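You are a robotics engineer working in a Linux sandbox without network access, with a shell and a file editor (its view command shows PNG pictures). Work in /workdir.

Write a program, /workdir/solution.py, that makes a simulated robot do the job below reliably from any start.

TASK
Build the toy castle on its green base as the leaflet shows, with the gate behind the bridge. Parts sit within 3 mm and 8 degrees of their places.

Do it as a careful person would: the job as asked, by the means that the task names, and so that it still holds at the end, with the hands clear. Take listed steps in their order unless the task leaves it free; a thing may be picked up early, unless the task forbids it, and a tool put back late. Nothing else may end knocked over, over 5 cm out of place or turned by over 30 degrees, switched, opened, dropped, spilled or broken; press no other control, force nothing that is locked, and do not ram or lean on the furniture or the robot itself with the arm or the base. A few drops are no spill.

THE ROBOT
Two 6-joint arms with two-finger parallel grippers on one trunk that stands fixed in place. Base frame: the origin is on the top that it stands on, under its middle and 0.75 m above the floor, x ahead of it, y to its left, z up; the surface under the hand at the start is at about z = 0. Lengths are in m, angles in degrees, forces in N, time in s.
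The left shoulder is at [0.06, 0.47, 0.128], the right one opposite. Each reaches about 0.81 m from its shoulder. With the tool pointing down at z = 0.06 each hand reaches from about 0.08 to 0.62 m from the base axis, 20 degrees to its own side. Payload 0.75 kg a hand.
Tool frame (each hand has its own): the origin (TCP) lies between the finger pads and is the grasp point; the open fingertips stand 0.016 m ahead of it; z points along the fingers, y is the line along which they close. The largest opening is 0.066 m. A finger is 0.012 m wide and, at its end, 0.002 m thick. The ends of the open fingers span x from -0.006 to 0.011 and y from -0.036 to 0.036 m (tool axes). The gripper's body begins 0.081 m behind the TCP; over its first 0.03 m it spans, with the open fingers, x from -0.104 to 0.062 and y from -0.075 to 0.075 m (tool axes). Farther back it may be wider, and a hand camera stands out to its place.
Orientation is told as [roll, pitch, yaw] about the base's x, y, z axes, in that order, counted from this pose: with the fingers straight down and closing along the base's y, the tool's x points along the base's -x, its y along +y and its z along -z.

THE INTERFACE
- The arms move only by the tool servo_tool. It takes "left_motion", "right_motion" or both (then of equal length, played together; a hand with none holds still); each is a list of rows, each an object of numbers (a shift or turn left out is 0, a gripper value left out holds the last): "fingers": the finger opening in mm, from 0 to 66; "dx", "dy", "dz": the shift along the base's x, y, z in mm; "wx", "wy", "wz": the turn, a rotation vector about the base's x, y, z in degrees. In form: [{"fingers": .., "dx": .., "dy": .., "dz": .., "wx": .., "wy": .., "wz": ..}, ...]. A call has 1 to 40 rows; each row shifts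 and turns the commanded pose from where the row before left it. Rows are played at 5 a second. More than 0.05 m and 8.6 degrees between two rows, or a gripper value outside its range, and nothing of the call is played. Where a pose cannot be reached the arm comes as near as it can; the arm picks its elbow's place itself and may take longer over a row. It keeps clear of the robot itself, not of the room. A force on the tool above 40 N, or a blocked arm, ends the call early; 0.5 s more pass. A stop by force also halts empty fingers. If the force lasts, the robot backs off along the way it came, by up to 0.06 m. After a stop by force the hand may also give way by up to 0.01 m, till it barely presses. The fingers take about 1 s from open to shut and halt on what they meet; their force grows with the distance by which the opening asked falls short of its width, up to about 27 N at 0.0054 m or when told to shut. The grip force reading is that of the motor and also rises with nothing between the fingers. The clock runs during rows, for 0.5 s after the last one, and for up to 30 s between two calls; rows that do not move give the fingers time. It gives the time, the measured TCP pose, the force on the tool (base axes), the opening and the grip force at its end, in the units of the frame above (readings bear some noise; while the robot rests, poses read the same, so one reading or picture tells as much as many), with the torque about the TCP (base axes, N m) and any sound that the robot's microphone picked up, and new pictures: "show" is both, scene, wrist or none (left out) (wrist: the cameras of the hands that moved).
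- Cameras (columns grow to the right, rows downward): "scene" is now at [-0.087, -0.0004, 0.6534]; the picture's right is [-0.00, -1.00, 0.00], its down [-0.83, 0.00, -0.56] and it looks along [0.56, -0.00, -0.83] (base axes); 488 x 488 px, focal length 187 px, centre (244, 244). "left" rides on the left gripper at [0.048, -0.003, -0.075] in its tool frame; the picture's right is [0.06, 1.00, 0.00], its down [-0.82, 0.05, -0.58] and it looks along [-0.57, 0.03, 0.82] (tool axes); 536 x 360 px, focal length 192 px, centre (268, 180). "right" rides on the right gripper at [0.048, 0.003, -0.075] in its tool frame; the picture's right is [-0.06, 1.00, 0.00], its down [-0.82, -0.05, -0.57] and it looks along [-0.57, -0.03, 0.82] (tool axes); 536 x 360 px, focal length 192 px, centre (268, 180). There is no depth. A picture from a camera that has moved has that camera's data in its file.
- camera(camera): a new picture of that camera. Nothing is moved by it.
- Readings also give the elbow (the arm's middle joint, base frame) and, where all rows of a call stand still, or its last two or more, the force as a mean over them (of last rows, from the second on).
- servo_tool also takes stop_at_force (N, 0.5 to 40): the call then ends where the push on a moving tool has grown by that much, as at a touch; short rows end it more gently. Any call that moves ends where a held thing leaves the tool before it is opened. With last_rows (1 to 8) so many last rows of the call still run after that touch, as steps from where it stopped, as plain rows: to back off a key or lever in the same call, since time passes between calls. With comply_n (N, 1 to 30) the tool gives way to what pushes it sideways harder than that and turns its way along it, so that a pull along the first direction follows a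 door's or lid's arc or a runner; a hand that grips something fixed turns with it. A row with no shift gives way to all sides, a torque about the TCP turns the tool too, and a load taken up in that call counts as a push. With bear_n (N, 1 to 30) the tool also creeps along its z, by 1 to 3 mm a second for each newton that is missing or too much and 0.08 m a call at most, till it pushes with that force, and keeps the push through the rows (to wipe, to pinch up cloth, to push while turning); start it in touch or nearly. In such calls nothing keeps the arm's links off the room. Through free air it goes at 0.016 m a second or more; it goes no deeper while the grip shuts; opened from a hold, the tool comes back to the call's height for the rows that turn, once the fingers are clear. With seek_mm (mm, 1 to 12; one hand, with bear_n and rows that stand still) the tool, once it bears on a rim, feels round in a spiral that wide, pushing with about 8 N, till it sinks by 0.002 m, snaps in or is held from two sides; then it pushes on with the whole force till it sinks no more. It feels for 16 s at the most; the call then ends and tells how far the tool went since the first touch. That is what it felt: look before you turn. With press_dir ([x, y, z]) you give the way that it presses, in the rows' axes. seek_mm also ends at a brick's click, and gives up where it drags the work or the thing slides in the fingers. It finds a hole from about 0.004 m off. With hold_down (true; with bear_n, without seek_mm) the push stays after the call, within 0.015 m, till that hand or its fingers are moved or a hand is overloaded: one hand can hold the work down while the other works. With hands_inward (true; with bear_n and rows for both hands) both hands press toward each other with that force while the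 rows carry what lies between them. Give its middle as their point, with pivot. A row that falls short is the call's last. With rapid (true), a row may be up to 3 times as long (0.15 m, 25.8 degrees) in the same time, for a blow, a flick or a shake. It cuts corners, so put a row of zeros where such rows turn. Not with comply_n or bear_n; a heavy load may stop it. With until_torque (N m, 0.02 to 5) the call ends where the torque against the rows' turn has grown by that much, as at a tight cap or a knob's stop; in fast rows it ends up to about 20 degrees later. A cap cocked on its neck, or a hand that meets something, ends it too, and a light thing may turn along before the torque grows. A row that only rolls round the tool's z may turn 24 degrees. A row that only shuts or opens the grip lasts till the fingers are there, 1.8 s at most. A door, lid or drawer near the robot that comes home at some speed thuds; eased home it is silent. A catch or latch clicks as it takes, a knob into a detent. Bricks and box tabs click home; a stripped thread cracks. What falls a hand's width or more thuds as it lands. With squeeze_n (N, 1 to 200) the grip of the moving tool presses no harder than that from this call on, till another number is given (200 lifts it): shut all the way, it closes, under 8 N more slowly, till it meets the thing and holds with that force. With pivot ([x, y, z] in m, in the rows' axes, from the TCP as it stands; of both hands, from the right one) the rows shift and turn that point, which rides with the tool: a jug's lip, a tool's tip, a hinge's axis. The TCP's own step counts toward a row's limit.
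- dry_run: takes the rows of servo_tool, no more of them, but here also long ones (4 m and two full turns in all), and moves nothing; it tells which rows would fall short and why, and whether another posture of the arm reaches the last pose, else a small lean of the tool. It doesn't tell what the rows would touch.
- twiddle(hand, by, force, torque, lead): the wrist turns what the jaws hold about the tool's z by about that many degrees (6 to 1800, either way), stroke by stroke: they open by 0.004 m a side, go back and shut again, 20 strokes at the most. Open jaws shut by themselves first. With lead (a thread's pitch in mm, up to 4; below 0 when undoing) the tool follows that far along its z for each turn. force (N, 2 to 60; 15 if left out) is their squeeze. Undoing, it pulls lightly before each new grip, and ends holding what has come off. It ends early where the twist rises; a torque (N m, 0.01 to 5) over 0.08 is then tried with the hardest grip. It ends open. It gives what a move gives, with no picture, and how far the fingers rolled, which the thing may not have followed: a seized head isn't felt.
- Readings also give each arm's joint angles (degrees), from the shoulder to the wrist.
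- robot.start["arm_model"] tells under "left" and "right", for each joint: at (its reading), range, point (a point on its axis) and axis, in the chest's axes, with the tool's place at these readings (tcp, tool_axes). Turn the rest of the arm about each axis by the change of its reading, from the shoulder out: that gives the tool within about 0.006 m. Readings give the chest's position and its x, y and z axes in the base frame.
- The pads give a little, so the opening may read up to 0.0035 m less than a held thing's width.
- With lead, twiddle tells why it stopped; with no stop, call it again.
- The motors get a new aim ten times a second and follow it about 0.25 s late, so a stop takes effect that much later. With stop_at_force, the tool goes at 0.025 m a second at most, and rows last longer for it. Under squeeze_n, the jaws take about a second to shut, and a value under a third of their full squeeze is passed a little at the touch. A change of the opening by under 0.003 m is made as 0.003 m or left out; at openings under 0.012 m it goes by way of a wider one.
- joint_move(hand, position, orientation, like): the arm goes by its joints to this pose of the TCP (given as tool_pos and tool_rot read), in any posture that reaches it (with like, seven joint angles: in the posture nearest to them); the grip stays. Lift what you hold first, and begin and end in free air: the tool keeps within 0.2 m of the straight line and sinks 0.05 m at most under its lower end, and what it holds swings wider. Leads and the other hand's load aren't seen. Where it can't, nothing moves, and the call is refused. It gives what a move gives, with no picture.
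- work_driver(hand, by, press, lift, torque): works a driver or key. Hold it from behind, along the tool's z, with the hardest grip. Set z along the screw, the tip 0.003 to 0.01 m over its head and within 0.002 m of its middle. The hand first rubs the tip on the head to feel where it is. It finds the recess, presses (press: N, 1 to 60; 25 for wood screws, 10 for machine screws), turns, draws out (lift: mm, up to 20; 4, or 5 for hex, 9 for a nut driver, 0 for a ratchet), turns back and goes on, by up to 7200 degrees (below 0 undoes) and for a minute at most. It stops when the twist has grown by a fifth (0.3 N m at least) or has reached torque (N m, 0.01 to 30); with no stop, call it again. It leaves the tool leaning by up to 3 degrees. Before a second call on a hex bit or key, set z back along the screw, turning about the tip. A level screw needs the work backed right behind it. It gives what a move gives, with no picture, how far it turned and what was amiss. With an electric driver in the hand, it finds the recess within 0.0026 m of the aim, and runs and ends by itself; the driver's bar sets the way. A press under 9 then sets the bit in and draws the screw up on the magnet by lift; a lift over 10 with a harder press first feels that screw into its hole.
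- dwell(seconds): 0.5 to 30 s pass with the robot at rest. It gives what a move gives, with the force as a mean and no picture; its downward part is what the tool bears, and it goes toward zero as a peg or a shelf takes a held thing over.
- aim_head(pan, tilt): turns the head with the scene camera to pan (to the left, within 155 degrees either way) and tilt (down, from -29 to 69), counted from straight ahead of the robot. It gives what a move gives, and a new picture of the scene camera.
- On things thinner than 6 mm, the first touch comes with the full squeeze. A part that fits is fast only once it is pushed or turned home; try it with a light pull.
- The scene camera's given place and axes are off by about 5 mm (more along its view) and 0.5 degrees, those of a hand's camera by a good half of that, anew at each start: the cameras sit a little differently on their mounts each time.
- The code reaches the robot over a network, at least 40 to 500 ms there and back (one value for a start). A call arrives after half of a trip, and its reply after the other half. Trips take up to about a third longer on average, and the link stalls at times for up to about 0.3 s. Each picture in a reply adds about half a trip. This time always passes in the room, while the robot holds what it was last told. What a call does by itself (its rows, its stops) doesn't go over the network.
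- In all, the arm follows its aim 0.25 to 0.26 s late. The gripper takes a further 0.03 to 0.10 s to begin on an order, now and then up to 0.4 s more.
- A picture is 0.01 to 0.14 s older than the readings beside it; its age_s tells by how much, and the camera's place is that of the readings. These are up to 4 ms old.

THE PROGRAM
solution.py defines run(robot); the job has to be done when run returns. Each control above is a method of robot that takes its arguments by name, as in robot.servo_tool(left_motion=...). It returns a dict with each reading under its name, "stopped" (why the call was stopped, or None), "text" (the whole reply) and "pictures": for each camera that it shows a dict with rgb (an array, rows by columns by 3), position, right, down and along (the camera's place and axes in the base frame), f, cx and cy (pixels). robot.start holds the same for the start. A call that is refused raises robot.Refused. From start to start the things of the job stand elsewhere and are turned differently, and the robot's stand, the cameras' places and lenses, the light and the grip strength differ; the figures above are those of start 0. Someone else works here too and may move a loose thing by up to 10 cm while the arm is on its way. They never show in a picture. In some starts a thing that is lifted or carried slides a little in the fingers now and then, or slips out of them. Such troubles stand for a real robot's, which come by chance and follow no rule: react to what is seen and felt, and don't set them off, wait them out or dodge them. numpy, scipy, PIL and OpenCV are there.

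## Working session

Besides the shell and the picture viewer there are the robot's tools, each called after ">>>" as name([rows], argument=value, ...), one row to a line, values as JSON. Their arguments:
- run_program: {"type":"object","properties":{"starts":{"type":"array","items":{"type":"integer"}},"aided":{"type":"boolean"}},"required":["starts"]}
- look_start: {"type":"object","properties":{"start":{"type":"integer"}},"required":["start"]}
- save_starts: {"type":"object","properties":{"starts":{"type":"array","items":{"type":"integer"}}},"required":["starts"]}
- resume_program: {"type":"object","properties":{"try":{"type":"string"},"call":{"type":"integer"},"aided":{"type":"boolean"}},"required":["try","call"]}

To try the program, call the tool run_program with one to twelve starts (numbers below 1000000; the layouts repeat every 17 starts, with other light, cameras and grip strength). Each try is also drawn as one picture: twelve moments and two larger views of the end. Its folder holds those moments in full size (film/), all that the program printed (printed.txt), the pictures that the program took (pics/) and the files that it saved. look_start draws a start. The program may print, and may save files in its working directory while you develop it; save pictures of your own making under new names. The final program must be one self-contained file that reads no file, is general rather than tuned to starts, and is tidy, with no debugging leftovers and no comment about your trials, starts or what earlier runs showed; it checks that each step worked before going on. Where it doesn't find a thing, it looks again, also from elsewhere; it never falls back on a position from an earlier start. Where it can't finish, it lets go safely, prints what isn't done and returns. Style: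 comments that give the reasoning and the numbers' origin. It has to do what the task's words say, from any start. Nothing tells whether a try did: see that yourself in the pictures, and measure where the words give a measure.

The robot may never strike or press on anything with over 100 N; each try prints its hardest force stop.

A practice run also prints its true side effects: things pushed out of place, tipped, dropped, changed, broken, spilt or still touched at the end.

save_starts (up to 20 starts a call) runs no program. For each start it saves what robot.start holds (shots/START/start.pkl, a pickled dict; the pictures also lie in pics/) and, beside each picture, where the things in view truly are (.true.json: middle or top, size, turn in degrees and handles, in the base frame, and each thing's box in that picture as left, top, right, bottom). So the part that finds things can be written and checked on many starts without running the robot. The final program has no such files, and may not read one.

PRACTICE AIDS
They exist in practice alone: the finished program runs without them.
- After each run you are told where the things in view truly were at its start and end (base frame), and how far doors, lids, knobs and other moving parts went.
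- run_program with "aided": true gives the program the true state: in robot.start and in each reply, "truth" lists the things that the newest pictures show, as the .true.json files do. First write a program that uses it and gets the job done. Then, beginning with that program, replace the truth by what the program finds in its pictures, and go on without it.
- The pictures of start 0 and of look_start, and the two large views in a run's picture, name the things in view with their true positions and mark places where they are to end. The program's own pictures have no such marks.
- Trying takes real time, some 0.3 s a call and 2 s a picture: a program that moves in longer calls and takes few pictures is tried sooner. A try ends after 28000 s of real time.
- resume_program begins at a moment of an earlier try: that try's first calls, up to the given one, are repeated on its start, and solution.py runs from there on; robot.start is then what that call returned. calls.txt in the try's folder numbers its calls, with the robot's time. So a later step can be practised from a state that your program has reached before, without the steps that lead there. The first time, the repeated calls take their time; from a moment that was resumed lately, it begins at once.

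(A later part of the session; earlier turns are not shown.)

```bash
cd /workdir; cat src/h_job.py
```

```text
from g_plan import *  #DEV


# ---------------------------------------------------------------------------------------------
# The job.
# ---------------------------------------------------------------------------------------------

class Place:
    """Where a part belongs, in the base's frame, and the heights over that at which it has to find
    a peg or a slot. `on` are the places that hold it."""

    def __init__(self, kind, T, entries, on=()):
        self.kind, self.T, self.entries, self.on = kind, T, entries, on
        self.part = None


def leaflet_steps():
    """The leaflet's steps 2 to 9. Within a step, what is farthest from the hand goes in first."""
    def storey(kind, height, entry, under):
        return {a: Place(kind, pose(polar(STUD_CIRCLE, a, height), yaw=a + 180), [entry], under and [under[a]])
                for a in (0, 240, 120)}

    def wall(kind, a, b):
        return Place(kind, pose((towers[a].T[:3, 3] + towers[b].T[:3, 3]) / 2, yaw=(a + b) / 2 + 90),
                     [TOWER_SHOULDER, 55.3], [towers[a], towers[b]])

    towers = storey("tower", PLATE, 12.1, ())
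    turrets = storey("turret", PLATE + TOWER_SHOULDER, 8.2, towers)
    roofs = storey("roof", PLATE + TOWER_SHOULDER + TURRET_CAP, 24, turrets)
    keep = Place("keep", pose((0, 0, PLATE)), [14.2])
    return [*towers.values(), wall("gate", 120, 240), wall("battlement", 240, 0), wall("battlement", 0, 120), keep,
            Place("bridge", pose((np.mean(PINS), 0, PLATE)), [10]), *turrets.values(),
            Place("flag", pose((0, 0, PLATE + KEEP_CAP), yaw=-90), [12.1], [keep]), roofs[120], roofs[0], roofs[240]]


# Views of the table for the left hand, mirrored for the right: x, y, heading and pitch. They are
# high enough to pass over any part, and turn the wrist enough to tell its joints' zeros apart.
VIEWPOINTS = [(300, 110, -60, 10), (220, 120, 5, 0), (400, 230, -10, 0), (260, 290, 40, -10),
              (140, 220, -20, -10), (330, 400, -100, -5), (290, 250, -140, 5)]
SQUEEZE = 20.0  # N: many times a part's weight, and far from harming it
TRIES, PATIENCE, STEPS = 10, 10, 150


def hand_pose(arm, x, y, z, heading=0, pitch=0):
    return pose((x, arm.sign * y, z), turn(0, 0, arm.sign * heading) @ turn(0, -pitch, 0) @ DOWN)


class Job:
    def __init__(self, robot):
        self.scene, self.places = Scene(robot), leaflet_steps()
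        self.planner = Planner(self.scene)
        self.arms = self.scene.arms
        self.chance = np.random.default_rng(0)
        self.mishaps, self.unloading = (Trouble, robot.Refused), None

    # Getting about

    def make_way(self, arm):
        self.park(self.arms[arm is self.arms[0]])

    def travel(self, arm, goal):
        self.make_way(arm)
        self.cross(arm, goal)

    def cross(self, arm, goal):
        """Rise into the open and go over to the goal, or to where it is open above the goal."""
        obstacles = self.scene.obstacles(arm) + self.scene.halos(arm)
        start = in_the_open(arm, arm.T, obstacles)
        if start[2, 3] > arm.T[2, 3]:
            arm.glide(start, 12)
        arm.follow(route(arm, in_the_open(arm, goal, obstacles), obstacles))

    def park(self, arm):
        home = hand_pose(arm, 250, 420, 270)
        if norm(offset(arm.T, home)) > 40:
            self.cross(arm, home)
            arm.anchor()

    # Looking

    def viewpoints(self):
        return [(arm, hand_pose(arm, x, y, 235, heading, pitch)) for arm in self.arms for x, y, heading, pitch in VIEWPOINTS]

    def viewpoints_round(self, point):
        """Up to four poses from which a hand's camera sees this point between the fingers."""
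        found = []
        for arm in sorted(self.arms, key=lambda arm: norm(arm.shoulder - point)):
            for swing in (0, 60, -60):
                heading = yaw_of((point - arm.shoulder)[:, None]) + swing
                R = turn(0, 0, heading) @ turn(0, -15, 0) @ DOWN
                T = pose(point + polar(-125, heading, max(120, 200 - point[2])), R)
                if arm.spare(arm.joints_for(T)) > 4:
                    found.append((arm, T))
        return found[:4]

    def tour(self, viewpoints, touched=None):
        """Look from each of these poses that can be reached."""
        for arm, T in viewpoints:
            try:
                self.travel(arm, T)
            except Trouble as trouble:
                print(f"A viewpoint is left out: {trouble}.")
            else:
                if arm.opening < WIDEST - 4:
                    arm.set_fingers(WIDEST)
                yield arm, *self.scene.look(arm, touched)

    def survey(self):
        """Both hands go over their halves of the table. That also teaches them their flaws."""
        self.scene.find_base()
        for arm, view, _ in self.tour(self.viewpoints()):
            self.scene.find(arm, view, lying=False)

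    def hunt(self):
        """Look for what is missing: round where it last was, then all over from other poses."""
        scene = self.scene
        near = [viewpoint for part in scene.lost for viewpoint in self.viewpoints_round(part.middle() * [1, 1, 0])]
        far = [(arm, nudge(self.chance.normal(0, (20, 20, 5, 0, 0, 12)), T[:3, 3]) @ T) for arm, T in self.viewpoints()]
        if scene.lost:
            far.sort(key=lambda viewpoint: norm(viewpoint[1][:2, 3] - scene.lost[0].T[:2, 3]))
        for arm, view, _ in self.tour(near + far):
            known = list(scene.parts)
            scene.find(arm, view, lying=True)
            for part in [part for part in scene.parts if part not in known and not is_standing(part)]:
                views = [view] + [view for _, view, _ in self.tour(self.viewpoints_round(part.middle())[:3], {part: spread(LYING)})]
                if part in scene.parts:
                    scene.study(part, views)
            if not scene.missing():
                return
        raise Trouble(f"not to be found: {', '.join(scene.missing())}")

    # Places

    def sits_well(self, place):
        """Whether the part is within the task's 3 mm and 8 degrees, less the doubt in the pictures."""
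        goal = self.scene.base.T @ place.T
        errors = [offset(goal @ twin, place.part.T) for twin in twins(place.kind)]
        trace("  sits", place.kind, min(errors, key=lambda error: norm(error[3:])), versus(place.part), versus(self.scene.base))  #DEV
        return norm(errors[0][:3]) < 2.7 and min(norm(error[3:]) for error in errors) < 6.5

    def confirm(self, place, arm):
        """See that a part sits in its place, from here or else from other sides. If it does not, it
        is a loose part again."""
        scene, part = self.scene, place.part
        touched = {part: spread((1.5, 1.5, 0.05, 0.05, 0.05, 3))}
        looks = itertools.chain([(arm, *scene.look(arm, touched))], self.tour(self.viewpoints_round(part.middle()), touched))
        for arm, view, qualities in looks:
            if qualities.get(part, 0) > 0.55 and self.sits_well(place):
                return
        place.part = part.parent = None
        if not pin_down(view, part, [part], scene.obstacles(arm), spread((3, 3, 5, 5, 5, 5)), least=0.6):
            scene.forget(part)
        raise Trouble(f"a {part.kind} is not in its place")

    def inspect(self):
        """Look at the castle from both sides, and more closely at what does not show well."""
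        scene, best = self.scene, collections.Counter()
        viewpoints = self.viewpoints_round(carry(scene.base.T, 50 * UP))
        for arm, _, qualities in self.tour(dict(reversed(viewpoints)).items()):
            best |= qualities
        for place in self.places:
            if place.part and not (best[place.part] > 0.55 and self.sits_well(place)):
                trace("  inspect", place.kind, best[place.part])  #DEV
                self.confirm(place, arm)

    def seat(self, place):
        """The pose to aim at. Pegs and slots have about 1 mm of play, so it follows the parts that
        hold it, as far as it must. Towers use theirs to make room for the walls."""
        T = self.scene.base.T @ place.T
        under = [holder.part.T if holder.part else self.seat(holder) for holder in place.on]
        if place.kind == "tower":
            return T @ pose((-0.8, 0, 0))
        if len(under) == 2:
            slots = [min((carry(tower, polar(29, a)) for a in (-30, 30)), key=lambda p: norm(p - T[:3, 3])) for tower in under]
            along = (slots[0] - slots[1]) * np.sign((slots[0] - slots[1]) @ T[:3, 0])
            return pose([*((slots[0] + slots[1]) / 2)[:2], T[2, 3]], yaw=np.degrees(np.arctan2(along[1], along[0])))
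        if under:
            aside = (under[0][:3, 3] - T[:3, 3]) * [1, 1, 0]
            twist = offset(T, under[0])[5] / 2 if place.kind == "turret" else 0
            return shifted(T, aside - unit(aside) * min(norm(aside), 0.5)) @ pose(yaw=twist)
        return T

    # Handling

    def take(self, move):
        """Come up to the part with a look at each stage, shut the fingers on it and lift it."""
        scene, arm, part, grip = self.scene, move.arm, move.part, move.grip
        expected = part.T
        self.travel(arm, backed(part.T @ grip.T, grip.back))
        arm.set_fingers(grip.opening)
        if arm.miss(backed(part.T @ grip.T, grip.back)) > 15:
            scene.look(arm)
        for distance in (grip.back, 0):
            others = [body for body in scene.standing() if body is not part]
            if scene.missing() or norm(offset(expected, part.T)) > 12 or clearance(arm.parts(part.T @ grip.T, arm.opening), others) < 1.5:
                raise Trouble(f"things are not where they were, near the {part.kind}")
            arm.glide(backed(part.T @ grip.T, distance), 15)
            view, qualities = scene.look(arm)
            if part in scene.parts and (qualities.get(part, 0) < 0.45 or is_standing(part) and tint_of(part, view, others) < 0.25):
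                scene.forget(part)
            trace("  tint", tint_of(part, view, others))  #DEV
        if part not in scene.parts:
            raise Trouble(f"the {part.kind} is not between the fingers")
        arm.settle(part.T @ grip.T, 1.2)
        trace(" grasp error", offset(arm.T, part.T @ grip.T), versus(part))  #DEV
        arm.set_fingers(0, squeeze_n=SQUEEZE)
        trace(" closed", arm.opening, grip.width, arm.squeeze)  #DEV
        if not -4.5 < arm.opening - grip.width < 4.5:
            arm.set_fingers(grip.opening)
            arm.glide(backed(arm.T, grip.back), 15)
            raise Trouble(f"the fingers have not shut on the {part.kind} as they should")
        # The pads have centred and squared it; along them it is where it was seen.
        off = offset(np.eye(4), inverse(arm.T) @ part.T @ grip.T) * [1, 0, 1, 0, 1, part.kind == "flag"]
        part.T, part.parent = arm.T @ as_pose(off) @ inverse(grip.T), arm
        arm.held = part
        arm.glide(shifted(arm.T, 30 * UP), 10)

    def put(self, arm, seat, entries):
        """Lower the held part to the pose that seat() gives, and let go of it there. The arm is soft:
        where the part lands on a rim, it stays behind its command and presses with only 2 to 4 N."""
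        part, scene, hover = arm.held, self.scene, entries[0] + 4

        def above(height):
            return shifted(seat(), height * UP + aside) @ inverse(part.T) @ arm.T

        def look():
            qualities = scene.look(arm, {scene.base: spread((1.5, 1.5, 0.02, 0.02, 0.02, 0.7))} if attempt else None)[1]
            if qualities.get(part, 0) < 0.42:
                raise Trouble(f"the {part.kind} is not in the fingers as it was")
            if entries[0] and qualities.get(scene.base, 1) < 0.42:
                raise Trouble("the base is not where it was")

        def reaches(height):
            arm.glide(above(height), 4, free=False)
            trace(" down to", height, "left", offset(arm.T, above(height)))  #DEV
            return arm.T[2, 3] - above(height)[2, 3] < slack

        def is_at(height):
            look()
            error = offset(shifted(seat(), height * UP), part.T)
            trace(" is at", height, error)  #DEV
            return error[2] < slack and norm(error[3:5]) < slack

        # A part that has found its peg or slot sinks by 8 mm or more; on the table nothing can catch.
        attempt, aside, slack = 0, np.zeros(3), 3.5 if entries[0] else 7
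        self.travel(arm, above(hover + 15))
        look()
        for attempt in range(TRIES):
            # The pictures may be off by a few tenths of a mm, so later tries scatter a little.
            aside = self.chance.normal(0, 0.08 * attempt, 3) * [1, 1, 0]
            others = [body for body in scene.standing() if body is not part]
            if min(clearance(arm.parts(above(height), arm.opening + WIDER - 2), others) for height in (0, hover / 2)) < 0.5:
                raise Trouble(f"the {part.kind} has slid too far in the fingers")
            arm.glide(above(hover), 10)
            for _ in range(3):
                look()
                trace(" hover error", offset(part.T, shifted(seat(), hover * UP)))  #DEV
                near = arm.miss(above(hover)) < 3
                arm.settle(above(hover), 0.9, carry(inverse(arm.T), part.T[:3, 3]))
                if near:
                    break
            trace(" entry error", offset(part.T, shifted(seat(), hover * UP)))  #DEV
            stages = [entry - 7 for entry in entries if entry > 20]
            if all(map(reaches, stages)) and (len(stages) < 2 or is_at(stages[-1])) and reaches(0) and is_at(0):
                break
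            arm.glide(above(hover + 8), 10, free=False)
        else:
            raise Trouble(f"the {part.kind} does not go in")
        self.let_go(arm, Body(seat(), part.shape).lowest())

    def let_go(self, arm, floor=0.0):
        """Open the fingers, so that the part sinks the last bit to this height, and draw them back."""
        part, grip = arm.held, grip_of(arm)
        arm.set_fingers(grip.opening)
        part.T, part.parent, arm.held = settled(part.kind, part.T, floor), None, None
        arm.glide(backed(arm.T, grip.back), 15)

    def set_down(self, arm, T):
        part = arm.held
        self.put(arm, lambda: T, [0])
        self.scene.look(arm, {part: 4 * self.scene.doubt(part)})

    def feel_down(self, arm):
        """For a part that cannot be made out in the fingers, or has no good place to go: lower the
        hand, over a free spot if it can be, until it stays behind its command, and let go."""
        part, scene = arm.held, self.scene
        with contextlib.suppress(*self.mishaps):
            spot = next(stands[0].T for stands in self.planner.free_stands(part, [np.eye(4)], scene.base) if stands)
            self.travel(arm, pose([*spot[:2, 3], 130], arm.T[:3, :3]))
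        goal = arm.T
        with contextlib.suppress(*self.mishaps):
            while arm.T[2, 3] - goal[2, 3] < 5 and clearance(arm.parts(goal, WIDEST), scene.obstacles(arm)) > 8:
                goal = shifted(goal, -5 * UP)
                arm.glide(goal, 5, free=False)
        scene.forget(part)
        self.let_go(arm)

    def choose(self, place):
        """The next move toward filling this place, and whether it ends there. Like parts are
        shared out among the places that are left so that all of them come easiest."""
        scene, planner = self.scene, self.planner
        for part in scene.parts:
            if not part.parent and (not is_standing(part) or part.gap(scene.base) < 10):  # it has fallen
                start = Stand(scene, part, part.T)
                move = planner.detour(start)
                return move.cost > 30 and planner.make_room(start) or move, False
        places = [other for other in self.places if other.kind == place.kind and not other.part]
        starts = [Stand(scene, part, part.T) for part in scene.parts if part.kind == place.kind and not part.parent]
        ends = [[Stand(scene, starts[0].part, self.seat(other) @ twin, other.entries[0] + 20)
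                 for twin in twins(place.kind)] for other in places]
        moves = [[planner.move(start, stands) for stands in ends] for start in starts]
        costs = [[min(move.cost, 15) for move in row] for row in moves]
        shares = itertools.permutations(range(len(starts)))
        first = min(shares, key=lambda share: sum(costs[n][m] for m, n in enumerate(share[:len(places)])))[0]
        if costs[first][0] < 15:
            return moves[first][0], True
        return planner.make_room(starts[first]) or planner.detour(starts[first], ends[0]), False

    def is_allowed(self, move):
        """Ask the robot about both ends of a move before a part is touched."""
        self.make_way(move.arm)
        move.arm.set_fingers(move.grip.opening)
        return all(move.arm.can_reach([shifted(T, 30 * UP), shifted(T, -2 * UP), backed(T, move.grip.back)])
                   for T in (move.part.T @ move.grip.T, move.goal @ move.grip.T))

    def fill(self, place):
        """One move toward filling this place."""
        for _ in range(TRIES):
            move, direct = self.choose(place)
            if move.cost == np.inf or self.is_allowed(move):
                break
            trace("  barred", move.arm.side, move.cost)  #DEV
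            self.planner.tried[move.part, move.arm, move.grip] += 10
        if move.cost == np.inf:
            raise Trouble(f"no way is found to take a {place.kind}")
        arm, part = move.arm, move.part
        trace("MOVE", part.kind, f"lean {lean_of(part.T):.0f}>{lean_of(move.goal):.0f}", "start pitch", np.degrees(np.arcsin(-(part.T @ move.grip.T)[2, :2])), "w", move.grip.width, arm.side, "direct" if direct else "detour", f"cost {move.cost:.1f}", "from", part.T[:3, 3], "to", move.goal[:3, 3], "pitch", np.degrees(np.arcsin(-(move.goal @ move.grip.T)[2, :2])), "grip cost", move.grip.cost)  #DEV
        twin = inverse(self.seat(place)) @ move.goal
        self.planner.tried[part, arm, move.grip] += 1
        self.take(move)
        if direct:
            self.put(arm, lambda: self.seat(place) @ twin, place.entries)
            part.parent, place.part = self.scene.base, part
            self.confirm(place, arm)
        else:
            self.scene.look(arm)
            self.set_down(arm, move.goal)

    # The whole

    def unload(self, arm):
        """Set down what this hand holds, or note that it has slipped out."""
        scene, part = self.scene, arm.held
        arm.set_fingers(0, squeeze_n=SQUEEZE)
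        if arm.opening < 1:
            scene.forget(part)
            arm.held = None
        elif scene.look(arm)[1].get(part, 0) < 0.5:
            self.feel_down(arm)
        elif norm(offset(part.T, settled(part.kind, part.T))) < 5:  # it has slid back onto the table
            self.let_go(arm)
        elif self.unloading is part or (T := self.planner.resting_place(arm)) is None:
            self.feel_down(arm)
        else:
            self.unloading = part  # should this fail, it is not tried twice
            self.set_down(arm, T)
        self.unloading = None

    def free_hands(self):
        """Leave nothing in the hands, and take them aside."""
        for arm in self.arms:
            arm.anchor()
            if arm.held:
                self.unload(arm)
        for arm in sorted(self.arms, key=lambda arm: abs(arm.T[1, 3])):
            self.park(arm)

    def step(self, shaken):
        """Do the next thing that is to be done. Returns whether there was any."""
        scene = self.scene
        if shaken:
            self.free_hands()
            if scene.base:
                scene.follow_base()
            else:
                self.survey()
        if scene.missing():
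            self.hunt()
        DEV["snapshot"](self)  #DEV
        if place := next((place for place in self.places if not place.part), None):
            self.fill(place)
        else:
            self.inspect()
            self.free_hands()
        return bool(place)

    def give_up(self):
        """Leave nothing in the hands. If there is no better way, a part goes down where it is."""
        with contextlib.suppress(*self.mishaps):
            self.free_hands()
        for arm in self.arms:
            with contextlib.suppress(*self.mishaps):
                if arm.held:
                    self.feel_down(arm)
                    self.park(arm)
        print("Not done:", ", ".join(place.kind for place in self.places if not place.part) or "the last check")

    def build(self, shaken=True):
        troubles = collections.Counter()  # by the number of parts that are in place
        for _ in range(STEPS):
            try:
                if not self.step(shaken):
                    print("The castle is built.")
                    return
                shaken = False
            except self.mishaps as trouble:
                print(f"Trouble: {trouble}.")
                trace("TROUBLE", trouble)  #DEV
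                shaken = True
                troubles[sum(bool(place.part) for place in self.places)] += 1
                if max(troubles.values()) > PATIENCE:
                    break
        self.give_up()


def run(robot):
    Job(robot).build()
```

```bash
cd /workdir; cat src/z_dev.py; cat build.py dev/c1.py dev/rl.py dev/v1.py dev/tr.sh; ls runs
```

```text
from h_job import *  #DEV
import io, traceback

KIND = {'castle base': 'base', 'grey tower': 'tower', 'cream turret': 'turret', 'white keep': 'keep', 'red flag': 'flag', 'beige gate': 'gate', 'grey battlement': 'battlement', 'brown bridge': 'bridge', 'brown roof': 'roof'}


def truth_pose(t):
    k = KIND[t['name']]; c = np.array(t['centre']) * 1000; y = t['yaw']
    off = {'tower': (3.5, 1.5, 0), 'flag': (9.5, 0, 0)}.get(k, (0, 0, 0)); p = c - turn(0, 0, y) @ off; p[2] = t['foot_top_z'][0] * 1000
    return k, pose(p, yaw=y + {'base': 90, 'tower': 30, 'turret': 90, 'keep': 90, 'bridge': 90}.get(k, 0))


class Logged:
    def __init__(self, robot):
        self.robot, self.start, self.Refused, self.log, self.first = robot, robot.start, robot.Refused, [], 0
        self.log.append(("start", {}, robot.start))

    def __getattr__(self, name):
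        def call(**kw):
            try:
                reply = getattr(self.robot, name)(**kw)
            except self.Refused as e:
                self.log.append((name, kw, str(e))); DEV["call"] += 1
                raise
            slim = dict(reply)
            slim["pictures"] = {c: {k: v for k, v in p.items() if k != "rgb"} for c, p in (reply.get("pictures") or {}).items()}
            self.log.append((name, kw, slim)); DEV["call"] += 1
            DEV["time"] = reply.get("time_s", DEV["time"])
            if "truth" in reply and name == "camera":
                DEV["truth"] = [truth_pose(t) for t in reply["truth"] if t["name"] in KIND]
            return reply
        return call

    def save(self):
        pickle.dump(self.log, open("log.pkl", "wb"))


def shared(robot):
    table = {"robot": robot, "Refused": robot.Refused, "GRIPPER": GRIPPER, "PEDESTAL": PEDESTAL, "POST": CAMERA_POST}
    table.update(SHAPES)
    table.update({f"grip {kind} {k}": grip for kind in HOLDS for k, grip in enumerate(grips(kind))})
    table.update({"class " + k: v for k, v in globals().items() if isinstance(v, type) and v.__module__ in (Job.__module__, Arm.__module__, Scene.__module__, Planner.__module__, Body.__module__)})
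    return table


def snapshot(job):
    if os.environ.get("TRACE") is not None: return
    names = {id(v): k for k, v in shared(job.scene.robot).items()}
    class P(pickle.Pickler):
        def persistent_id(self, o): return names.get(id(o))
    os.makedirs("snaps", exist_ok=True)
    P(open(f"snaps/{DEV['call']:04d}.pkl", "wb")).dump(job)
    job.scene.robot.save()


def restore(path, robot):
    table = shared(robot)
    class U(pickle.Unpickler):
        def persistent_load(self, k): return table[k]
    DEV["call"] = int(os.path.basename(path)[:4])
    return U(open(path, "rb")).load()


DROP = eval(open("/workdir/drop.txt").read()) if os.path.exists("/workdir/drop.txt") and os.environ.get("TRACE") is None else None
if DROP:
    plain_play, drop_rng, dropped, plain_fill = Arm.play, np.random.default_rng(), collections.Counter(), Job.fill

    def fill(self, place):
        DEV["place"], DEV["job"] = self.places.index(place), self
        plain_fill(self, place)

    def play(self, rows, **options):
        if self.held and "fingers" not in rows[0] and DEV.get("place") in DROP["places"] and dropped[DEV["place"]] < 1:
            T, base = self.command, DEV["job"].scene.base
            for k, row in enumerate(rows[:-3]):
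                T = nudge(np.array([row[a] for a in ("dx", "dy", "dz", "wx", "wy", "wz")]), T[:3, 3]) @ T
                r = norm(T[:2, 3] - base.T[:2, 3])
                if DROP["r"][0] < r < DROP["r"][1] and T[2, 3] - self.T[2, 3] + self.held.lowest() > DROP["z"] and drop_rng.random() < DROP["p"]:
                    dropped[DEV["place"]] += 1
                    plain_play(self, rows[:k] + [{**rows[k], "fingers": min(66, self.opening + 20)}] + rows[k + 1:k + 3] + [{"dx": 0.0}] * 2)
                    trace("TEST DROP", self.held.kind, self.held.T[:3, 3], "r", round(r))
                    plain_play(self, [{"fingers": 0}])
                    raise Trouble("test drop")
        plain_play(self, rows, **options)

    Arm.play, Job.fill = play, fill

DEV["snapshot"] = snapshot
plain_run = run


def run(robot):
    robot = Logged(robot)
    try:
        if robot.start.get("time_s", 0) > 1 and os.path.exists("/workdir/resume.txt"):
            restore(open("/workdir/resume.txt").read().strip(), robot).build(False)
        else:
            plain_run(robot)
    except Exception:
        traceback.print_exc(); trace(traceback.format_exc())
    finally:
        robot.save()
        trace("END cpu", time.process_time())
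"""build.py [final]: concatenate src/*.py into solution.py"""
import glob,re,sys
final='final' in sys.argv
out=[]
for f in sorted(glob.glob('/workdir/src/*.py')):
    if final and f.endswith('_dev.py'): continue
    for l in open(f).read().rstrip('\n').split('\n'):
        if re.match(r'from [a-z]_\w+ import \*\s+#DEV',l): continue
        if final and l.endswith('#DEV'): continue
        out.append(l)
    out+=['','']
s=re.sub(r'\n{4,}','\n\n\n','\n'.join(out)).rstrip('\n')+'\n'
open('/workdir/solution.py' if len(sys.argv)<3 else sys.argv[2],'w').write(s)
compile(s,'solution.py','exec'); print(len(s.split('\n')),'lines')
"""collect hunting cases: c1.py RUN first_call last_call name -> views + known bodies"""
from off import *
from rl import *
os.environ['TRACE']='0'
r,lo,hi,name=sys.argv[1],int(sys.argv[2]),int(sys.argv[3]),sys.argv[4]
L=rlog(r); views=[]; st={}
class Cheap(Exception): pass
def hook(S,arm,view,q):
    if lo<=DEV['call']<=hi:
        views.append(dict(call=DEV['call'],T=view.T,hidden=np.packbits(view.hidden),pic={**L[DEV['call']][2]['pictures'][arm.side],'rgb':view.rgb.astype('u1')}))
        if not st: st.update(known=[(t.kind,t.T) for t in [S.leaflet,S.base,*S.parts]],lost=[(t.kind,t.T) for t in S.lost],truth=DEV['truth'])
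replay(r,hi+1,hook)
os.makedirs('/workdir/cases',exist_ok=True)
pickle.dump(dict(views=views,**st),open(f'/workdir/cases/{name}.pkl','wb')); print(name,[v['call'] for v in views],[(k,T[:3,3].round()) for k,T in st['lost']])
"""run logs and offline replay"""
import sys; sys.path.insert(0,'/workdir/dev')
import pickle,cv2,glob,os,numpy as np,functools
def rundir(r): return glob.glob(f'/workdir/runs/{r}*' if isinstance(r,str) else f'/workdir/runs/{int(r):03d}_*')[0]
@functools.cache
def rlog(r): return pickle.load(open(rundir(r)+'/log.pkl','rb'))
@functools.cache
def picmap(r):
    fs=[f for f in sorted(glob.glob(rundir(r)+'/pics/*.png'),key=lambda f:int(os.path.basename(f).split('_')[0]))]
    ns=[n for n,(name,kw,rep) in enumerate(rlog(r)) if n and isinstance(rep,dict) and rep['pictures']]
    return dict(zip(ns[::-1],fs[::-1]))
def first(r):
    t=open(rundir(r)+'/trace.txt').readline().split()[0]; return int(t) if rlog(r)[0][2]['time_s']>1 else 0
def rgb(r,n): return cv2.imread(picmap(r)[n-first(r)])[:,:,::-1].copy()
class Done(BaseException): pass
class Replay:
    """returns the logged replies from call n on"""
    class Refused(Exception): pass
    def __init__(s,r,n=None,stop=10**9):
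        s.r,s.L,s.k0=r,rlog(r),first(r); s.n=s.k0 if n is None else n; s.start=s.L[0][2]; s.stop=stop
    def __getattr__(s,name):
        def call(**kw):
            import off
            if s.n>=s.stop or s.n+1-s.k0>=len(s.L): raise Done('end')
            nm,k,rep=s.L[s.n+1-s.k0]
            if nm!=name: raise Done(f'diverged at {s.n+1}: {name} vs {nm}')
            s.n+=1; off.DEV['call']=s.n
            if isinstance(rep,str): raise s.Refused(rep)
            rep=dict(rep); rep['pictures']={c:{**p,'rgb':rgb(s.r,s.n)} for c,p in rep['pictures'].items()}
            if 'truth' in rep and name=='camera': off.DEV['truth']=[off.truth_pose(t) for t in rep['truth'] if t['name'] in off.KIND]
            return rep
        return call
def replay(r,stop,hook=None):
    """the job as it was after call `stop`; hook(scene,arm,view,fit) runs after each look"""
    import off
    snaps=[f for f in sorted(glob.glob(rundir(r)+'/snaps/*.pkl')) if int(f[-8:-4])<stop]
    old=off.Scene.look
    def look(self,arm,*a,**k):
        out=old(self,arm,*a,**k)
        if hook: hook(self,arm,*out)
        return out
    off.Scene.look=look
    drops={int(l.split()[0]) for l in open(rundir(r)+'/trace.txt') if 'TEST DROP' in l}; plain=off.Arm.play
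    def play(self,rows,**k):
        if off.DEV['call']+1 in drops:
            plain(self,rows[:1]); plain(self,rows[:1]); raise off.Trouble('test drop')
        plain(self,rows,**k)
    off.Arm.play=play
    try:
        if snaps:
            R=Replay(r,int(snaps[-1][-8:-4]),stop); job=off.restore(snaps[-1],R); job.build(False)
        else:
            R=Replay(r,None,stop); job=off.Job(R); job.build()
    except Done as e: print(e)
    except off.Trouble as e: print('Trouble',e)
    finally: off.Scene.look=old; off.Arm.play=plain
    return job
"""overlays of the looks at some calls: v1.py RUN call call ..."""
from off import *
from rl import *
r=sys.argv[1]; calls=list(map(int,sys.argv[2:])); ims=[]
os.environ['TRACE']='0'
def hook(S,arm,view,q):
    if DEV['call'] in calls and DEV['call'] not in seen:
        seen.add(DEV['call']); ims.append(overlay(view,[S.base,*S.parts],sc=int(os.environ.get('SC',2)) )); cv2.putText(ims[-1].copy(),str(DEV['call']),(5,20),0,0.7,(255,0,0),2)
seen=set()
for c in calls:
    if c not in seen: replay(r,c+1,hook)
ims=[cv2.resize(np.ascontiguousarray(i),None,fx=0.75,fy=0.75,interpolation=cv2.INTER_AREA) for i in ims]
ld.sheet(ims,'/workdir/tmp/a.png',2)
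#!/bin/bash
# short trace: tr.sh RUN
grep -E "MOVE|TROUBLE|DROP|FORGET|study|recheck|closed|sits|barred|END|Error|found.*lean [1-9]|rumm" /workdir/runs/$1*/trace.txt | cut -c1-${2:-190}
002_start1
003_start1
004_start1
005_start5
005_start8
006_start3
007_start0
008_start0
009_start0
010_start0
010_start1
011_start1
012_start1
012_start2
012_start3
012_start4
013_start1
014_start1
015_start1
015_start3
015_start8
015_start9
016_start6
017_start7
018_start10
018_start11
```

```bash
cd /workdir; mv drop.txt drop.off; python build.py; cat dev/off.py; du -sh runs; df -h . | tail -1
```

```text
2119 lines
"""offline helpers"""
import sys,os,glob,json,pickle,time
sys.path[:0]=['/workdir/src','/workdir']
os.environ.setdefault('TRACE','1')
import importlib
for m in sorted(glob.glob('/workdir/src/*.py')): last=importlib.import_module(os.path.basename(m)[:-3])
globals().update({k:v for k,v in vars(last).items() if not k.startswith('__')})
import ld

def truth_pose(t):
    k=KIND[t['name']]; c=np.array(t['centre'])*1000; y=t['yaw']
    off={'tower':(3.5,1.5,0),'flag':(9.5,0,0)}.get(k,(0,0,0)); p=c-turn(0,0,y)@off; p[2]=t['foot_top_z'][0]*1000
    return k,pose(p,yaw=y+{'base':90,'tower':30,'turret':90,'keep':90,'bridge':90}.get(k,0))
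def start_truth(s):
    tr={}
    for f in glob.glob(f'/workdir/shots/{s%17}/pics/*.true.json'):
        t=json.load(open(f)); t=t if isinstance(t,list) else t['things']
        for x in t: tr[(x['name'],tuple(x['centre'][:2]))]=x
    return list(tr.values())
def truth_things(tr): return [Thing(*truth_pose(t)) for t in tr if t['name'] in KIND]
def start_of(s): return pickle.load(open(f'/workdir/shots/{s}/start.pkl','rb'))
def overlay(view,bodies,sc=2,flip=True,blockers=None):
    im=view.rgb.copy(); im[view.hidden]=im[view.hidden]*0.7+[0,0,50]
    im=cv2.resize((255*(im.clip(0,255)/255)**0.7).astype('u1'),None,fx=sc,fy=sc,interpolation=cv2.INTER_CUBIC)
    for b in bodies:
        for p in view.edge_points(b,blockers or bodies,3.0)[1]:
            x,y=((p+0.5)*sc-0.5).round().astype(int); im[y:y+1+(sc>2),x:x+1+(sc>2)]=(0,255,255) if b.parent is None or not isinstance(b.parent,Arm) else (255,255,0)
    return im[::-1,::-1] if flip else im
def wrapd(a,m): return (a+m/2)%m-m/2
902M	runs
/dev/vda        252G  2.5G   79G   3% /
```

>>> run_program(starts=[12,13,14,15])

```text
start 12: the program ran to its end; ended at 951 s after 674 calls; force stops 0; side effects: none; picture: runs/019_start12/film.png
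truly, at the start (base frame, m): castle base middle [0.312, 0.013, 0.013], turned -92.0 degrees; grey tower middle [0.233, 0.217, 0.035], turned -94.0 degrees; cream turret middle [0.346, 0.221, 0.035], turned -101.0 degrees; brown roof middle [0.306, -0.211, 0.05], turned -49.0 degrees; grey tower middle [0.13, 0.295, 0.035], turned 12.0 degrees; cream turret middle [0.353, 0.309, 0.035], turned -113.0 degrees; brown roof middle [0.447, -0.33, 0.05], turned -38.0 degrees; grey tower middle [0.25, 0.321, 0.035], turned -178.0 degrees; cream turret middle [0.47, 0.383, 0.035], turned -53.0 degrees; brown roof middle [0.366, -0.452, 0.05], turned -34.0 degrees; beige gate middle [0.108, -0.109, 0.029], turned -126.0 degrees; grey battlement middle [0.173, -0.215, 0.029], turned -116.0 degrees; grey battlement middle [0.233, -0.421, 0.029], turned -58.0 degrees; white keep middle [0.46, 0.205, 0.07], turned -94.0 degrees; brown bridge middle [0.414, -0.21, 0.009], turned -111.0 degrees; leaflet middle [0.615, -0.028, 0.133], turned -95.0 degrees
truly, at the end (base frame, m): castle base middle [0.312, 0.013, 0.013], turned -92.0 degrees; grey tower middle [0.274, 0.084, 0.047], turned -91.0 degrees; cream turret middle [0.266, -0.06, 0.109], turned -152.0 degrees; brown roof middle [0.271, 0.088, 0.169], turned -121.0 degrees; grey tower middle [0.393, 0.01, 0.047], turned 148.0 degrees; cream turret middle [0.397, 0.009, 0.109], turned -92.0 degrees; brown roof middle [0.266, -0.06, 0.169], turned -62.0 degrees; grey tower middle [0.269, -0.056, 0.047], turned 29.0 degrees; cream turret middle [0.272, 0.087, 0.109], turned 149.0 degrees; brown roof middle [0.397, 0.01, 0.169], turned -62.0 degrees; beige gate middle [0.27, 0.014, 0.041], turned 87.0 degrees; grey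 battlement middle [0.332, -0.024, 0.041], turned -153.0 degrees; grey battlement middle [0.334, 0.049, 0.041], turned -32.0 degrees; white keep middle [0.312, 0.012, 0.082], turned -152.0 degrees; red flag middle [0.312, 0.004, 0.175], turned -91.0 degrees; brown bridge middle [0.232, 0.016, 0.021], turned 89.0 degrees
Trouble: the right arm cannot reach that far.
Trouble: things are not where they were, near the roof.
The castle is built.

start 13: the program ran to its end; ended at 794 s after 556 calls; force stops 0; side effects: none; picture: runs/019_start13/film.png
truly, at the start (base frame, m): castle base middle [0.363, 0.015, 0.013], turned -89.0 degrees; grey tower middle [0.177, 0.192, 0.035], turned -85.0 degrees; cream turret middle [0.283, 0.212, 0.035], turned -95.0 degrees; brown roof middle [0.35, -0.204, 0.05], turned -77.0 degrees; grey tower middle [0.144, 0.306, 0.035], turned -5.0 degrees; cream turret middle [0.301, 0.334, 0.035], turned -92.0 degrees; brown roof middle [0.332, -0.328, 0.05], turned -74.0 degrees; grey tower middle [0.208, 0.435, 0.035], turned 143.0 degrees; cream turret middle [0.432, 0.443, 0.035], turned -100.0 degrees; brown roof middle [0.305, -0.458, 0.05], turned -64.0 degrees; beige gate middle [0.169, -0.144, 0.029], turned -117.0 degrees; grey battlement middle [0.119, -0.296, 0.029], turned -73.0 degrees; grey battlement middle [0.176, -0.345, 0.029], turned -89.0 degrees; white keep middle [0.479, 0.221, 0.07], turned -117.0 degrees; red flag middle [0.375, 0.273, 0.035], turned -98.0 degrees; brown bridge middle [0.472, -0.208, 0.009], turned -101.0 degrees
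truly, at the end (base frame, m): castle base middle [0.363, 0.015, 0.013], turned -89.0 degrees; grey tower middle [0.321, 0.083, 0.047], turned -89.0 degrees; cream turret middle [0.319, 0.086, 0.109], turned -29.0 degrees; brown roof middle [0.319, 0.086, 0.169], turned 1.0 degrees; cream turret middle [0.322, -0.06, 0.109], turned 31.0 degrees; brown roof middle [0.449, 0.017, 0.169], turned -119.0 degrees; grey tower middle [0.324, -0.057, 0.047], turned 32.0 degrees; cream turret middle [0.448, 0.017, 0.109], turned -149.0 degrees; brown roof middle [0.323, -0.06, 0.169], turned -119.0 degrees; beige gate middle [0.321, 0.014, 0.041], turned -89.0 degrees; grey battlement middle [0.385, -0.022, 0.041], turned -149.0 degrees; grey battlement middle [0.383, 0.051, 0.041], turned -29.0 degrees; white keep middle [0.363, 0.015, 0.082], turned -149.0 degrees; red flag middle [0.363, 0.007, 0.175], turned -88.0 degrees; brown bridge middle [0.283, 0.013, 0.021], turned -89.0 degrees
The castle is built.

start 14: the program ran to its end; ended at 981 s after 711 calls; force stops 0; side effects: none; picture: runs/019_start14/film.png
truly, at the start (base frame, m): castle base middle [0.352, 0.008, 0.013], turned -91.0 degrees; grey tower middle [0.143, 0.133, 0.035], turned -65.0 degrees; cream turret middle [0.273, 0.213, 0.035], turned -109.0 degrees; brown roof middle [0.323, -0.22, 0.05], turned -60.0 degrees; grey tower middle [0.14, 0.247, 0.035], turned 49.0 degrees; cream turret middle [0.331, 0.313, 0.035], turned -64.0 degrees; brown roof middle [0.323, -0.332, 0.05], turned -60.0 degrees; grey tower middle [0.139, 0.34, 0.035], turned 147.0 degrees; cream turret middle [0.246, 0.45, 0.035], turned -86.0 degrees; brown roof middle [0.314, -0.453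, 0.05], turned -40.0 degrees; beige gate middle [0.161, -0.155, 0.029], turned -93.0 degrees; grey battlement middle [0.097, -0.224, 0.029], turned -111.0 degrees; grey battlement middle [0.205, -0.458, 0.029], turned -56.0 degrees; white keep middle [0.465, 0.217, 0.07], turned -106.0 degrees; brown bridge middle [0.459, -0.195, 0.009], turned -90.0 degrees; leaflet middle [0.622, 0.029, 0.133], turned -87.0 degrees
truly, at the end (base frame, m): castle base middle [0.352, 0.008, 0.013], turned -91.0 degrees; grey tower middle [0.31, -0.061, 0.047], turned 29.0 degrees; cream turret middle [0.437, 0.007, 0.109], turned 89.0 degrees; brown roof middle [0.311, 0.082, 0.169], turned -122.0 degrees; cream turret middle [0.311, 0.082, 0.109], turned 149.0 degrees; brown roof middle [0.437, 0.008, 0.169], turned -121.0 degrees; grey tower middle [0.312, 0.079, 0.047], turned -91.0 degrees; cream turret middle [0.307, -0.064, 0.109], turned 29.0 degrees; brown roof middle [0.306, -0.063, 0.169], turned 119.0 degrees; beige gate middle [0.31, 0.01, 0.041], turned -91.0 degrees; grey battlement middle [0.372, -0.028, 0.041], turned -151.0 degrees; grey battlement middle [0.373, 0.045, 0.041], turned 149.0 degrees; white keep middle [0.352, 0.008, 0.082], turned -151.0 degrees; red flag middle [0.352, -0.001, 0.175], turned -90.0 degrees; brown bridge middle [0.272, 0.011, 0.021], turned -91.0 degrees
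Trouble: the battlement has slid too far in the fingers.
The castle is built.

start 15: the program ran to its end; ended at 860 s after 565 calls; force stops 0; side effects: none; picture: runs/019_start15/film.png
truly, at the start (base frame, m): castle base middle [0.33, 0.015, 0.013], turned -90.0 degrees; grey tower middle [0.238, 0.214, 0.035], turned -88.0 degrees; cream turret middle [0.354, 0.221, 0.035], turned -95.0 degrees; brown roof middle [0.321, -0.203, 0.05], turned -46.0 degrees; grey tower middle [0.16, 0.318, 0.035], turned 28.0 degrees; cream turret middle [0.296, 0.313, 0.035], turned -52.0 degrees; brown roof middle [0.335, -0.329, 0.05], turned -81.0 degrees; grey tower middle [0.231, 0.456, 0.035], turned 152.0 degrees; cream turret middle [0.401, 0.397, 0.035], turned -121.0 degrees; brown roof middle [0.335, -0.458, 0.05], turned -76.0 degrees; beige gate middle [0.166, -0.1, 0.029], turned -85.0 degrees; grey battlement middle [0.171, -0.24, 0.029], turned -113.0 degrees; grey battlement middle [0.24, -0.437, 0.029], turned -55.0 degrees; white keep middle [0.447, 0.207, 0.07], turned -95.0 degrees; red flag middle [0.408, 0.289, 0.035], turned -96.0 degrees; brown bridge middle [0.423, -0.179, 0.009], turned -95.0 degrees
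truly, at the end (base frame, m): castle base middle [0.33, 0.015, 0.013], turned -90.0 degrees; grey tower middle [0.29, 0.085, 0.047], turned -91.0 degrees; cream turret middle [0.287, -0.059, 0.109], turned -151.0 degrees; brown roof middle [0.288, 0.088, 0.169], turned 60.0 degrees; grey tower middle [0.411, 0.014, 0.047], turned 150.0 degrees; cream turret middle [0.288, 0.088, 0.109], turned 29.0 degrees; brown roof middle [0.415, 0.013, 0.169], turned 59.0 degrees; grey tower middle [0.29, -0.056, 0.047], turned 30.0 degrees; cream turret middle [0.415, 0.013, 0.109], turned -150.0 degrees; brown roof middle [0.288, -0.059, 0.169], turned -122.0 degrees; beige gate middle [0.288, 0.015, 0.041], turned -90.0 degrees; grey battlement middle [0.352, -0.022, 0.041], turned -151.0 degrees; grey battlement middle [0.351, 0.051, 0.041], turned -31.0 degrees; white keep middle [0.331, 0.015, 0.082], turned -91.0 degrees; red flag middle [0.331, 0.006, 0.175], turned -90.0 degrees; brown bridge middle [0.251, 0.015, 0.021], turned 90.0 degrees
Trouble: stopped in row 5 (left hand): the held thing left the tool; the commanded pose is now the measured one.
The castle is built.
```

View /workdir/runs/019_start15/film.png

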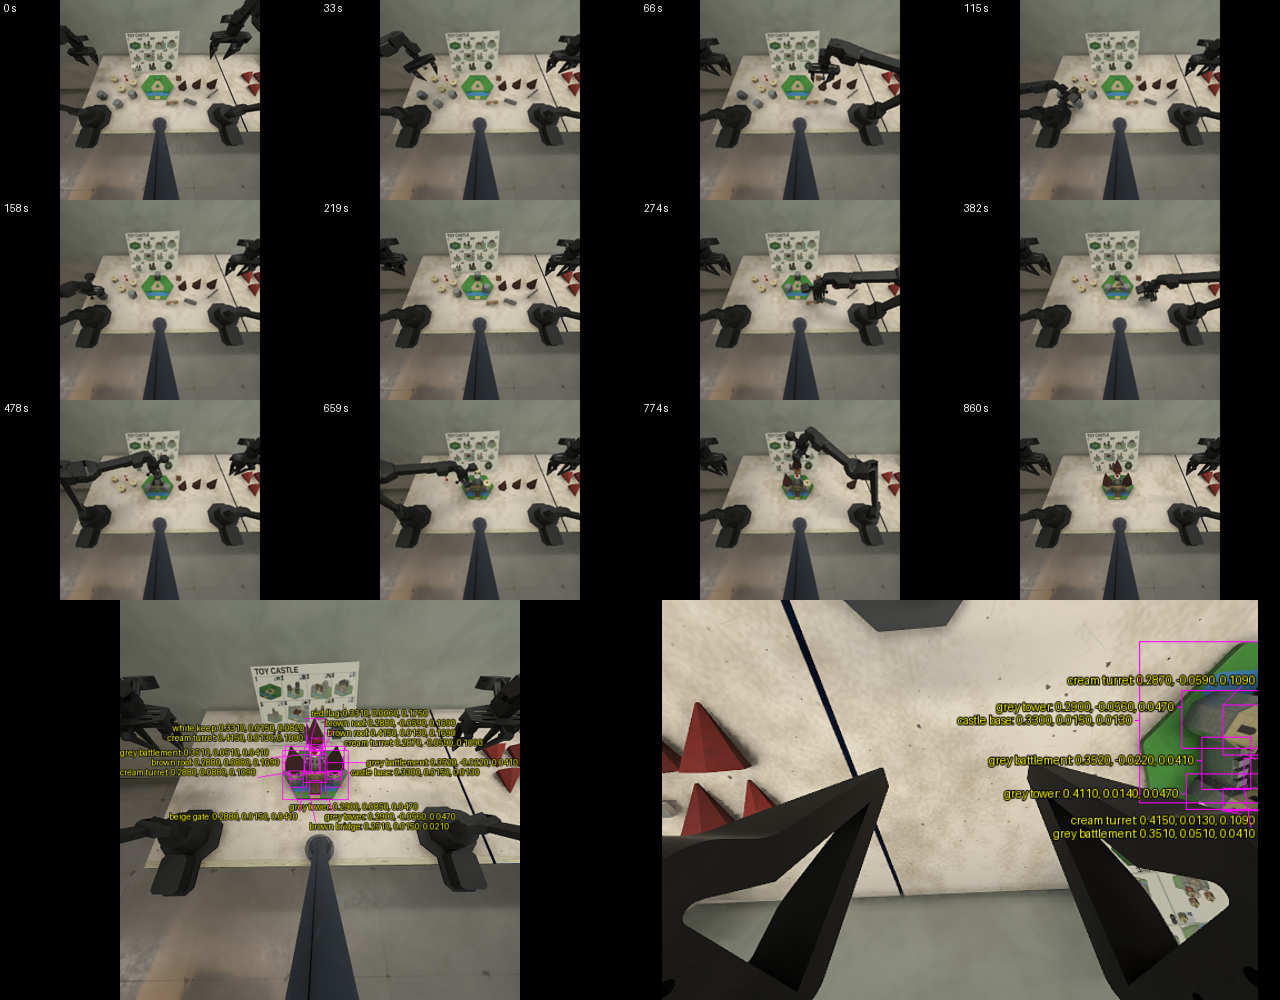

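```bash
cd /workdir; for s in 12 14 15; do echo == $s; grep -B6 -A8 TROUBLE runs/019_start$s/trace.txt | cut -c1-230; done; ls runs/019_start12
```

```text
== 12
 161  242.2    settle [-0.06 -0.3   0.73  0.04  0.03 -0.24] drag [ 0.05  0.09  0.19 -0.07 -0.12  0.17] [ 0.1  -0.03  0.1  -0.05 -0.01  0.07]
 161  242.2  entry error [-0.1  -0.26  0.73  0.04  0.03 -0.24]
 162  244.0  down to 54.8 left [-0.73 -1.37 -3.03 -0.45  0.22  0.05]
 163  245.8  down to 48.3 left [-1.9   3.23 -0.23  0.35 -0.07  0.18]
 164  245.8  look right moved [-0.29  0.86 -0.21 -0.05 -0.12 -0.14] base:0.95/1040 towe:0.80/1039 towe:0.86/390 gate*:0.79/508
 164  245.8  is at 48.3 [ 1.11  6.89  2.36 14.01 -0.01 -0.22]
 164  245.8 TROUBLE the right arm cannot reach that far
 168  249.1  look right moved [ 0.02  0.02  0.16  0.02 -0.01  0.01] base:0.95/1045 towe:0.82/1048 towe:0.83/374 gate*:0.79/513
 173  256.9  look right moved [ 1.33  1.13  0.56 -0.12  0.09  0.  ] base:0.90/179 towe:0.90/241 batt:0.90/194 gate*:0.81/571
 175  258.8  look right moved [-0.26  0.22  0.03 -0.03 -0.13  0.04] base:0.92/222 towe:0.99/136 batt:0.84/161 gate*:0.81/553
 175  258.8  hover error [-0.29 -0.22 -0.19  0.17  0.03 -0.07]
 175  258.8  entry error [-0.29 -0.22 -0.19  0.17  0.03 -0.07]
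 176  260.6  down to 0 left [-0.29 -1.01 -1.73 -0.21  0.13  0.16]
 177  260.6  look right moved [ 0.18  0.01 -0.   -0.    0.05 -0.05] base:0.91/207 towe:0.98/130 batt:0.85/146 gate*:0.81/532
 177  260.6  is at 0 [ 0.52  1.22  1.31 -0.08  0.09 -0.13]
--
 605  863.4 MOVE roof lean 0>0 start pitch [22.47  0.  ] w 45 right direct cost 0.2 from [ 465.25 -328.93   -0.04] to [276.94 -60.73 118.84] pitch [22.5   0.06] grip cost 0
 610  870.3  look right moved [-0.2   0.24 -0.35 -0.03  0.02  0.09] towe:0.61/100 turr:0.67/106 roof:0.10/530 roof:0.89/204
 610  870.3  look right moved [-0.45  0.02 -0.25 -0.05  0.05  0.04] towe:0.60/100 turr:0.67/106 roof:0.89/203
 610  870.3   recheck roof [ 465.25 -328.93   -0.04] 0.10 -> 0.00 tint 0.03 [0. 0. 0. 0. 0. 0.]
 610  870.3   FORGET roof [ 465.25 -328.93   -0.04]
 610  870.3   tint 0.02654571533203125
 610  870.3 TROUBLE things are not where they were, near the roof
 617  878.9 base [319.04  14.03   0.04] -1.6112199034334351 
 621  883.1  look right moved [-3.12 -3.49  1.05  0.07  0.26 -0.19] base:0.88/199 towe:0.86/134 batt:0.81/169
 621  883.1   found roof [ 368.09 -342.16   -0.  ] 24 lean 0 117 
 624  885.5 MOVE roof lean 0>0 start pitch [15.02 -0.01] w 45 right direct cost 0.3 from [ 368.09 -342.16   -0.  ] to [274.78 -57.95 118.84] pitch [15.    0.06] grip cost 0
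 629  891.8  look right moved [-1.36 -0.18 -0.24 -0.11 -0.09 -0.03] base:0.90/141 keep:0.55/145 flag:0.74/49 towe:0.82/77 towe:0.81/138 turr:0.89/217 turr:0.80/116 roof:0.81/217 roof:0.84/520
 629  891.8   tint 0.9694905598958333
 632  894.6  look right moved [-0.37  0.44 -0.39 -0.02 -0.1  -0.02] base:0.84/146 keep:0.64/215 towe:0.76/116 towe:0.90/137 turr:0.86/318 turr:0.61/228 roof:0.85/105 roof:0.65/657
 632  894.6   tint 0.9742936197916666
== 14
 327  464.7    settle [ 0.13 -1.04 -0.08 -0.15 -0.1  -0.09] drag [ 0.04 -0.26 -0.04  0.3  -0.22  0.16] [-0.02 -0.14  0.41 -0.03  0.08 -0.17]
 328  466.0    settle [-0.24  0.27 -0.88  0.05  0.12  0.18] drag [ 0.02 -0.26 -0.03  0.31 -0.17  0.05] [-0.03 -0.1   0.41 -0.02  0.09 -0.2 ]
 329  466.0  look left moved [-0.48 -0.14 -0.27  0.05  0.    0.09] base:0.97/443 towe:0.83/215 towe:0.84/914 brid:0.90/119 gate:0.97/247 roof:0.77/215 batt:0.84/355 batt*:0.90/452
 329  466.0  hover error [ 0.56  0.47 -0.74 -0.24  0.11 -0.06]
 329  466.0  entry error [ 0.56  0.47 -0.74 -0.24  0.11 -0.06]
 330  468.1  down to 54.8 left [ 0.54 -0.34 -4.4   0.43  0.21  0.04]
 331  469.8 TROUBLE the battlement has slid too far in the fingers
 334  471.8  look left moved [-0.2  -0.13  0.06 -0.02 -0.04 -0.01] base:0.97/393 towe:0.84/212 towe:0.85/916 brid:0.90/121 gate:0.95/148 roof:0.74/229 batt:0.86/318 batt*:0.69/383
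 338  479.6  look left moved [ 0.59  0.89 -0.02  0.05 -0.15  0.01] base:0.76/268 keep:0.63/817 turr:0.89/874 batt*:0.75/438
 341  482.1  look left moved [-0.08  0.35 -0.28 -0.1   0.05 -0.17] keep:0.67/456 turr:0.91/808 turr:0.96/163 batt*:0.82/431
 341  482.1  hover error [ 1.21 -0.52 -1.27 -0.4   0.25  0.71]
 342  483.6    settle [ 0.8   0.44  0.98 -0.15 -0.23 -0.15] drag [ 0.05 -0.3   0.13 -0.23 -0.07  0.11] [-0.   -0.22  0.43 -0.12  0.06  0.07]
 343  485.0    settle [-0.01 -0.14 -2.33  0.03  0.41  0.14] drag [ 0.05 -0.08  0.1  -0.27 -0.07  0.1 ] [-0.   -0.17  0.43 -0.16  0.06  0.05]
 344  486.4    settle [-0.2  -0.15 -0.82 -0.01  0.12  0.11] drag [ 0.04 -0.07  0.14 -0.33 -0.09  0.11] [-0.01 -0.12  0.43 -0.18  0.03  0.05]
 344  486.4  entry error [-0.28 -0.17 -0.82 -0.01  0.12  0.11]
== 15
 120  196.7   tint 0.8968619791666667
 122  199.4  look left moved [-0.37 -0.03 -0.07  0.02 -0.    0.04] base:0.80/492 towe:0.74/214 towe:0.87/965 flag:0.84/208 turr:0.90/721 towe:0.70/264
 122  199.4   tint 0.8786328125
 123  201.5    settle [ 0.2   0.25  0.43 -0.11  0.04  0.17] drag [ 0.05  0.39  0.05 -0.03 -0.06  0.09] [ 0.12 -0.09  0.17  0.   -0.12  0.06]
 123  201.5  grasp error [ 0.2   0.25  0.43 -0.11  0.04  0.17] 
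 124  203.3  closed 51.1 52.1 17.1
 127  207.7 TROUBLE stopped in row 5 (left hand): the held thing left the tool; the commanded pose is now the measured one
 129  209.9   FORGET tower [275.16 152.55  40.98]
 135  218.5 base [339.46  15.28   0.04] -0.11496719267117014 
 139  224.8  look left moved [ 0.07  0.41  0.32 -0.05 -0.07 -0.17] base:0.73/482 towe:0.64/104 turr:0.77/140 turr:0.85/458 flag:0.84/129 turr:0.80/297 towe:0.80/113
 139  224.8   found tower [259.38 181.57   0.  ] -67 lean 0 70 
 142  230.5 MOVE tower lean 0>0 start pitch [15.   -0.01] w 52.1 left direct cost 0.4 from [259.38 181.57   0.  ] to [296.96  89.26  11.92] pitch [15.08 -0.04] grip cost 0
 147  236.5  look left moved [-0.2  -0.01 -0.33 -0.02 -0.    0.09] base:0.82/546 keep:0.85/75 towe:0.79/190 turr:0.85/599 flag:0.89/110 towe:0.72/218 towe:0.87/696
 147  236.5   tint 0.8552974446614583
 149  239.2  look left moved [-0.27 -0.15  0.42  0.01  0.02 -0.  ] base:0.90/433 towe:0.76/269 turr:0.94/767 towe:0.79/279 towe:0.89/968
calls.txt
film
film.png
log.pkl
pics
printed.txt
snaps
solution.py
trace.txt
```

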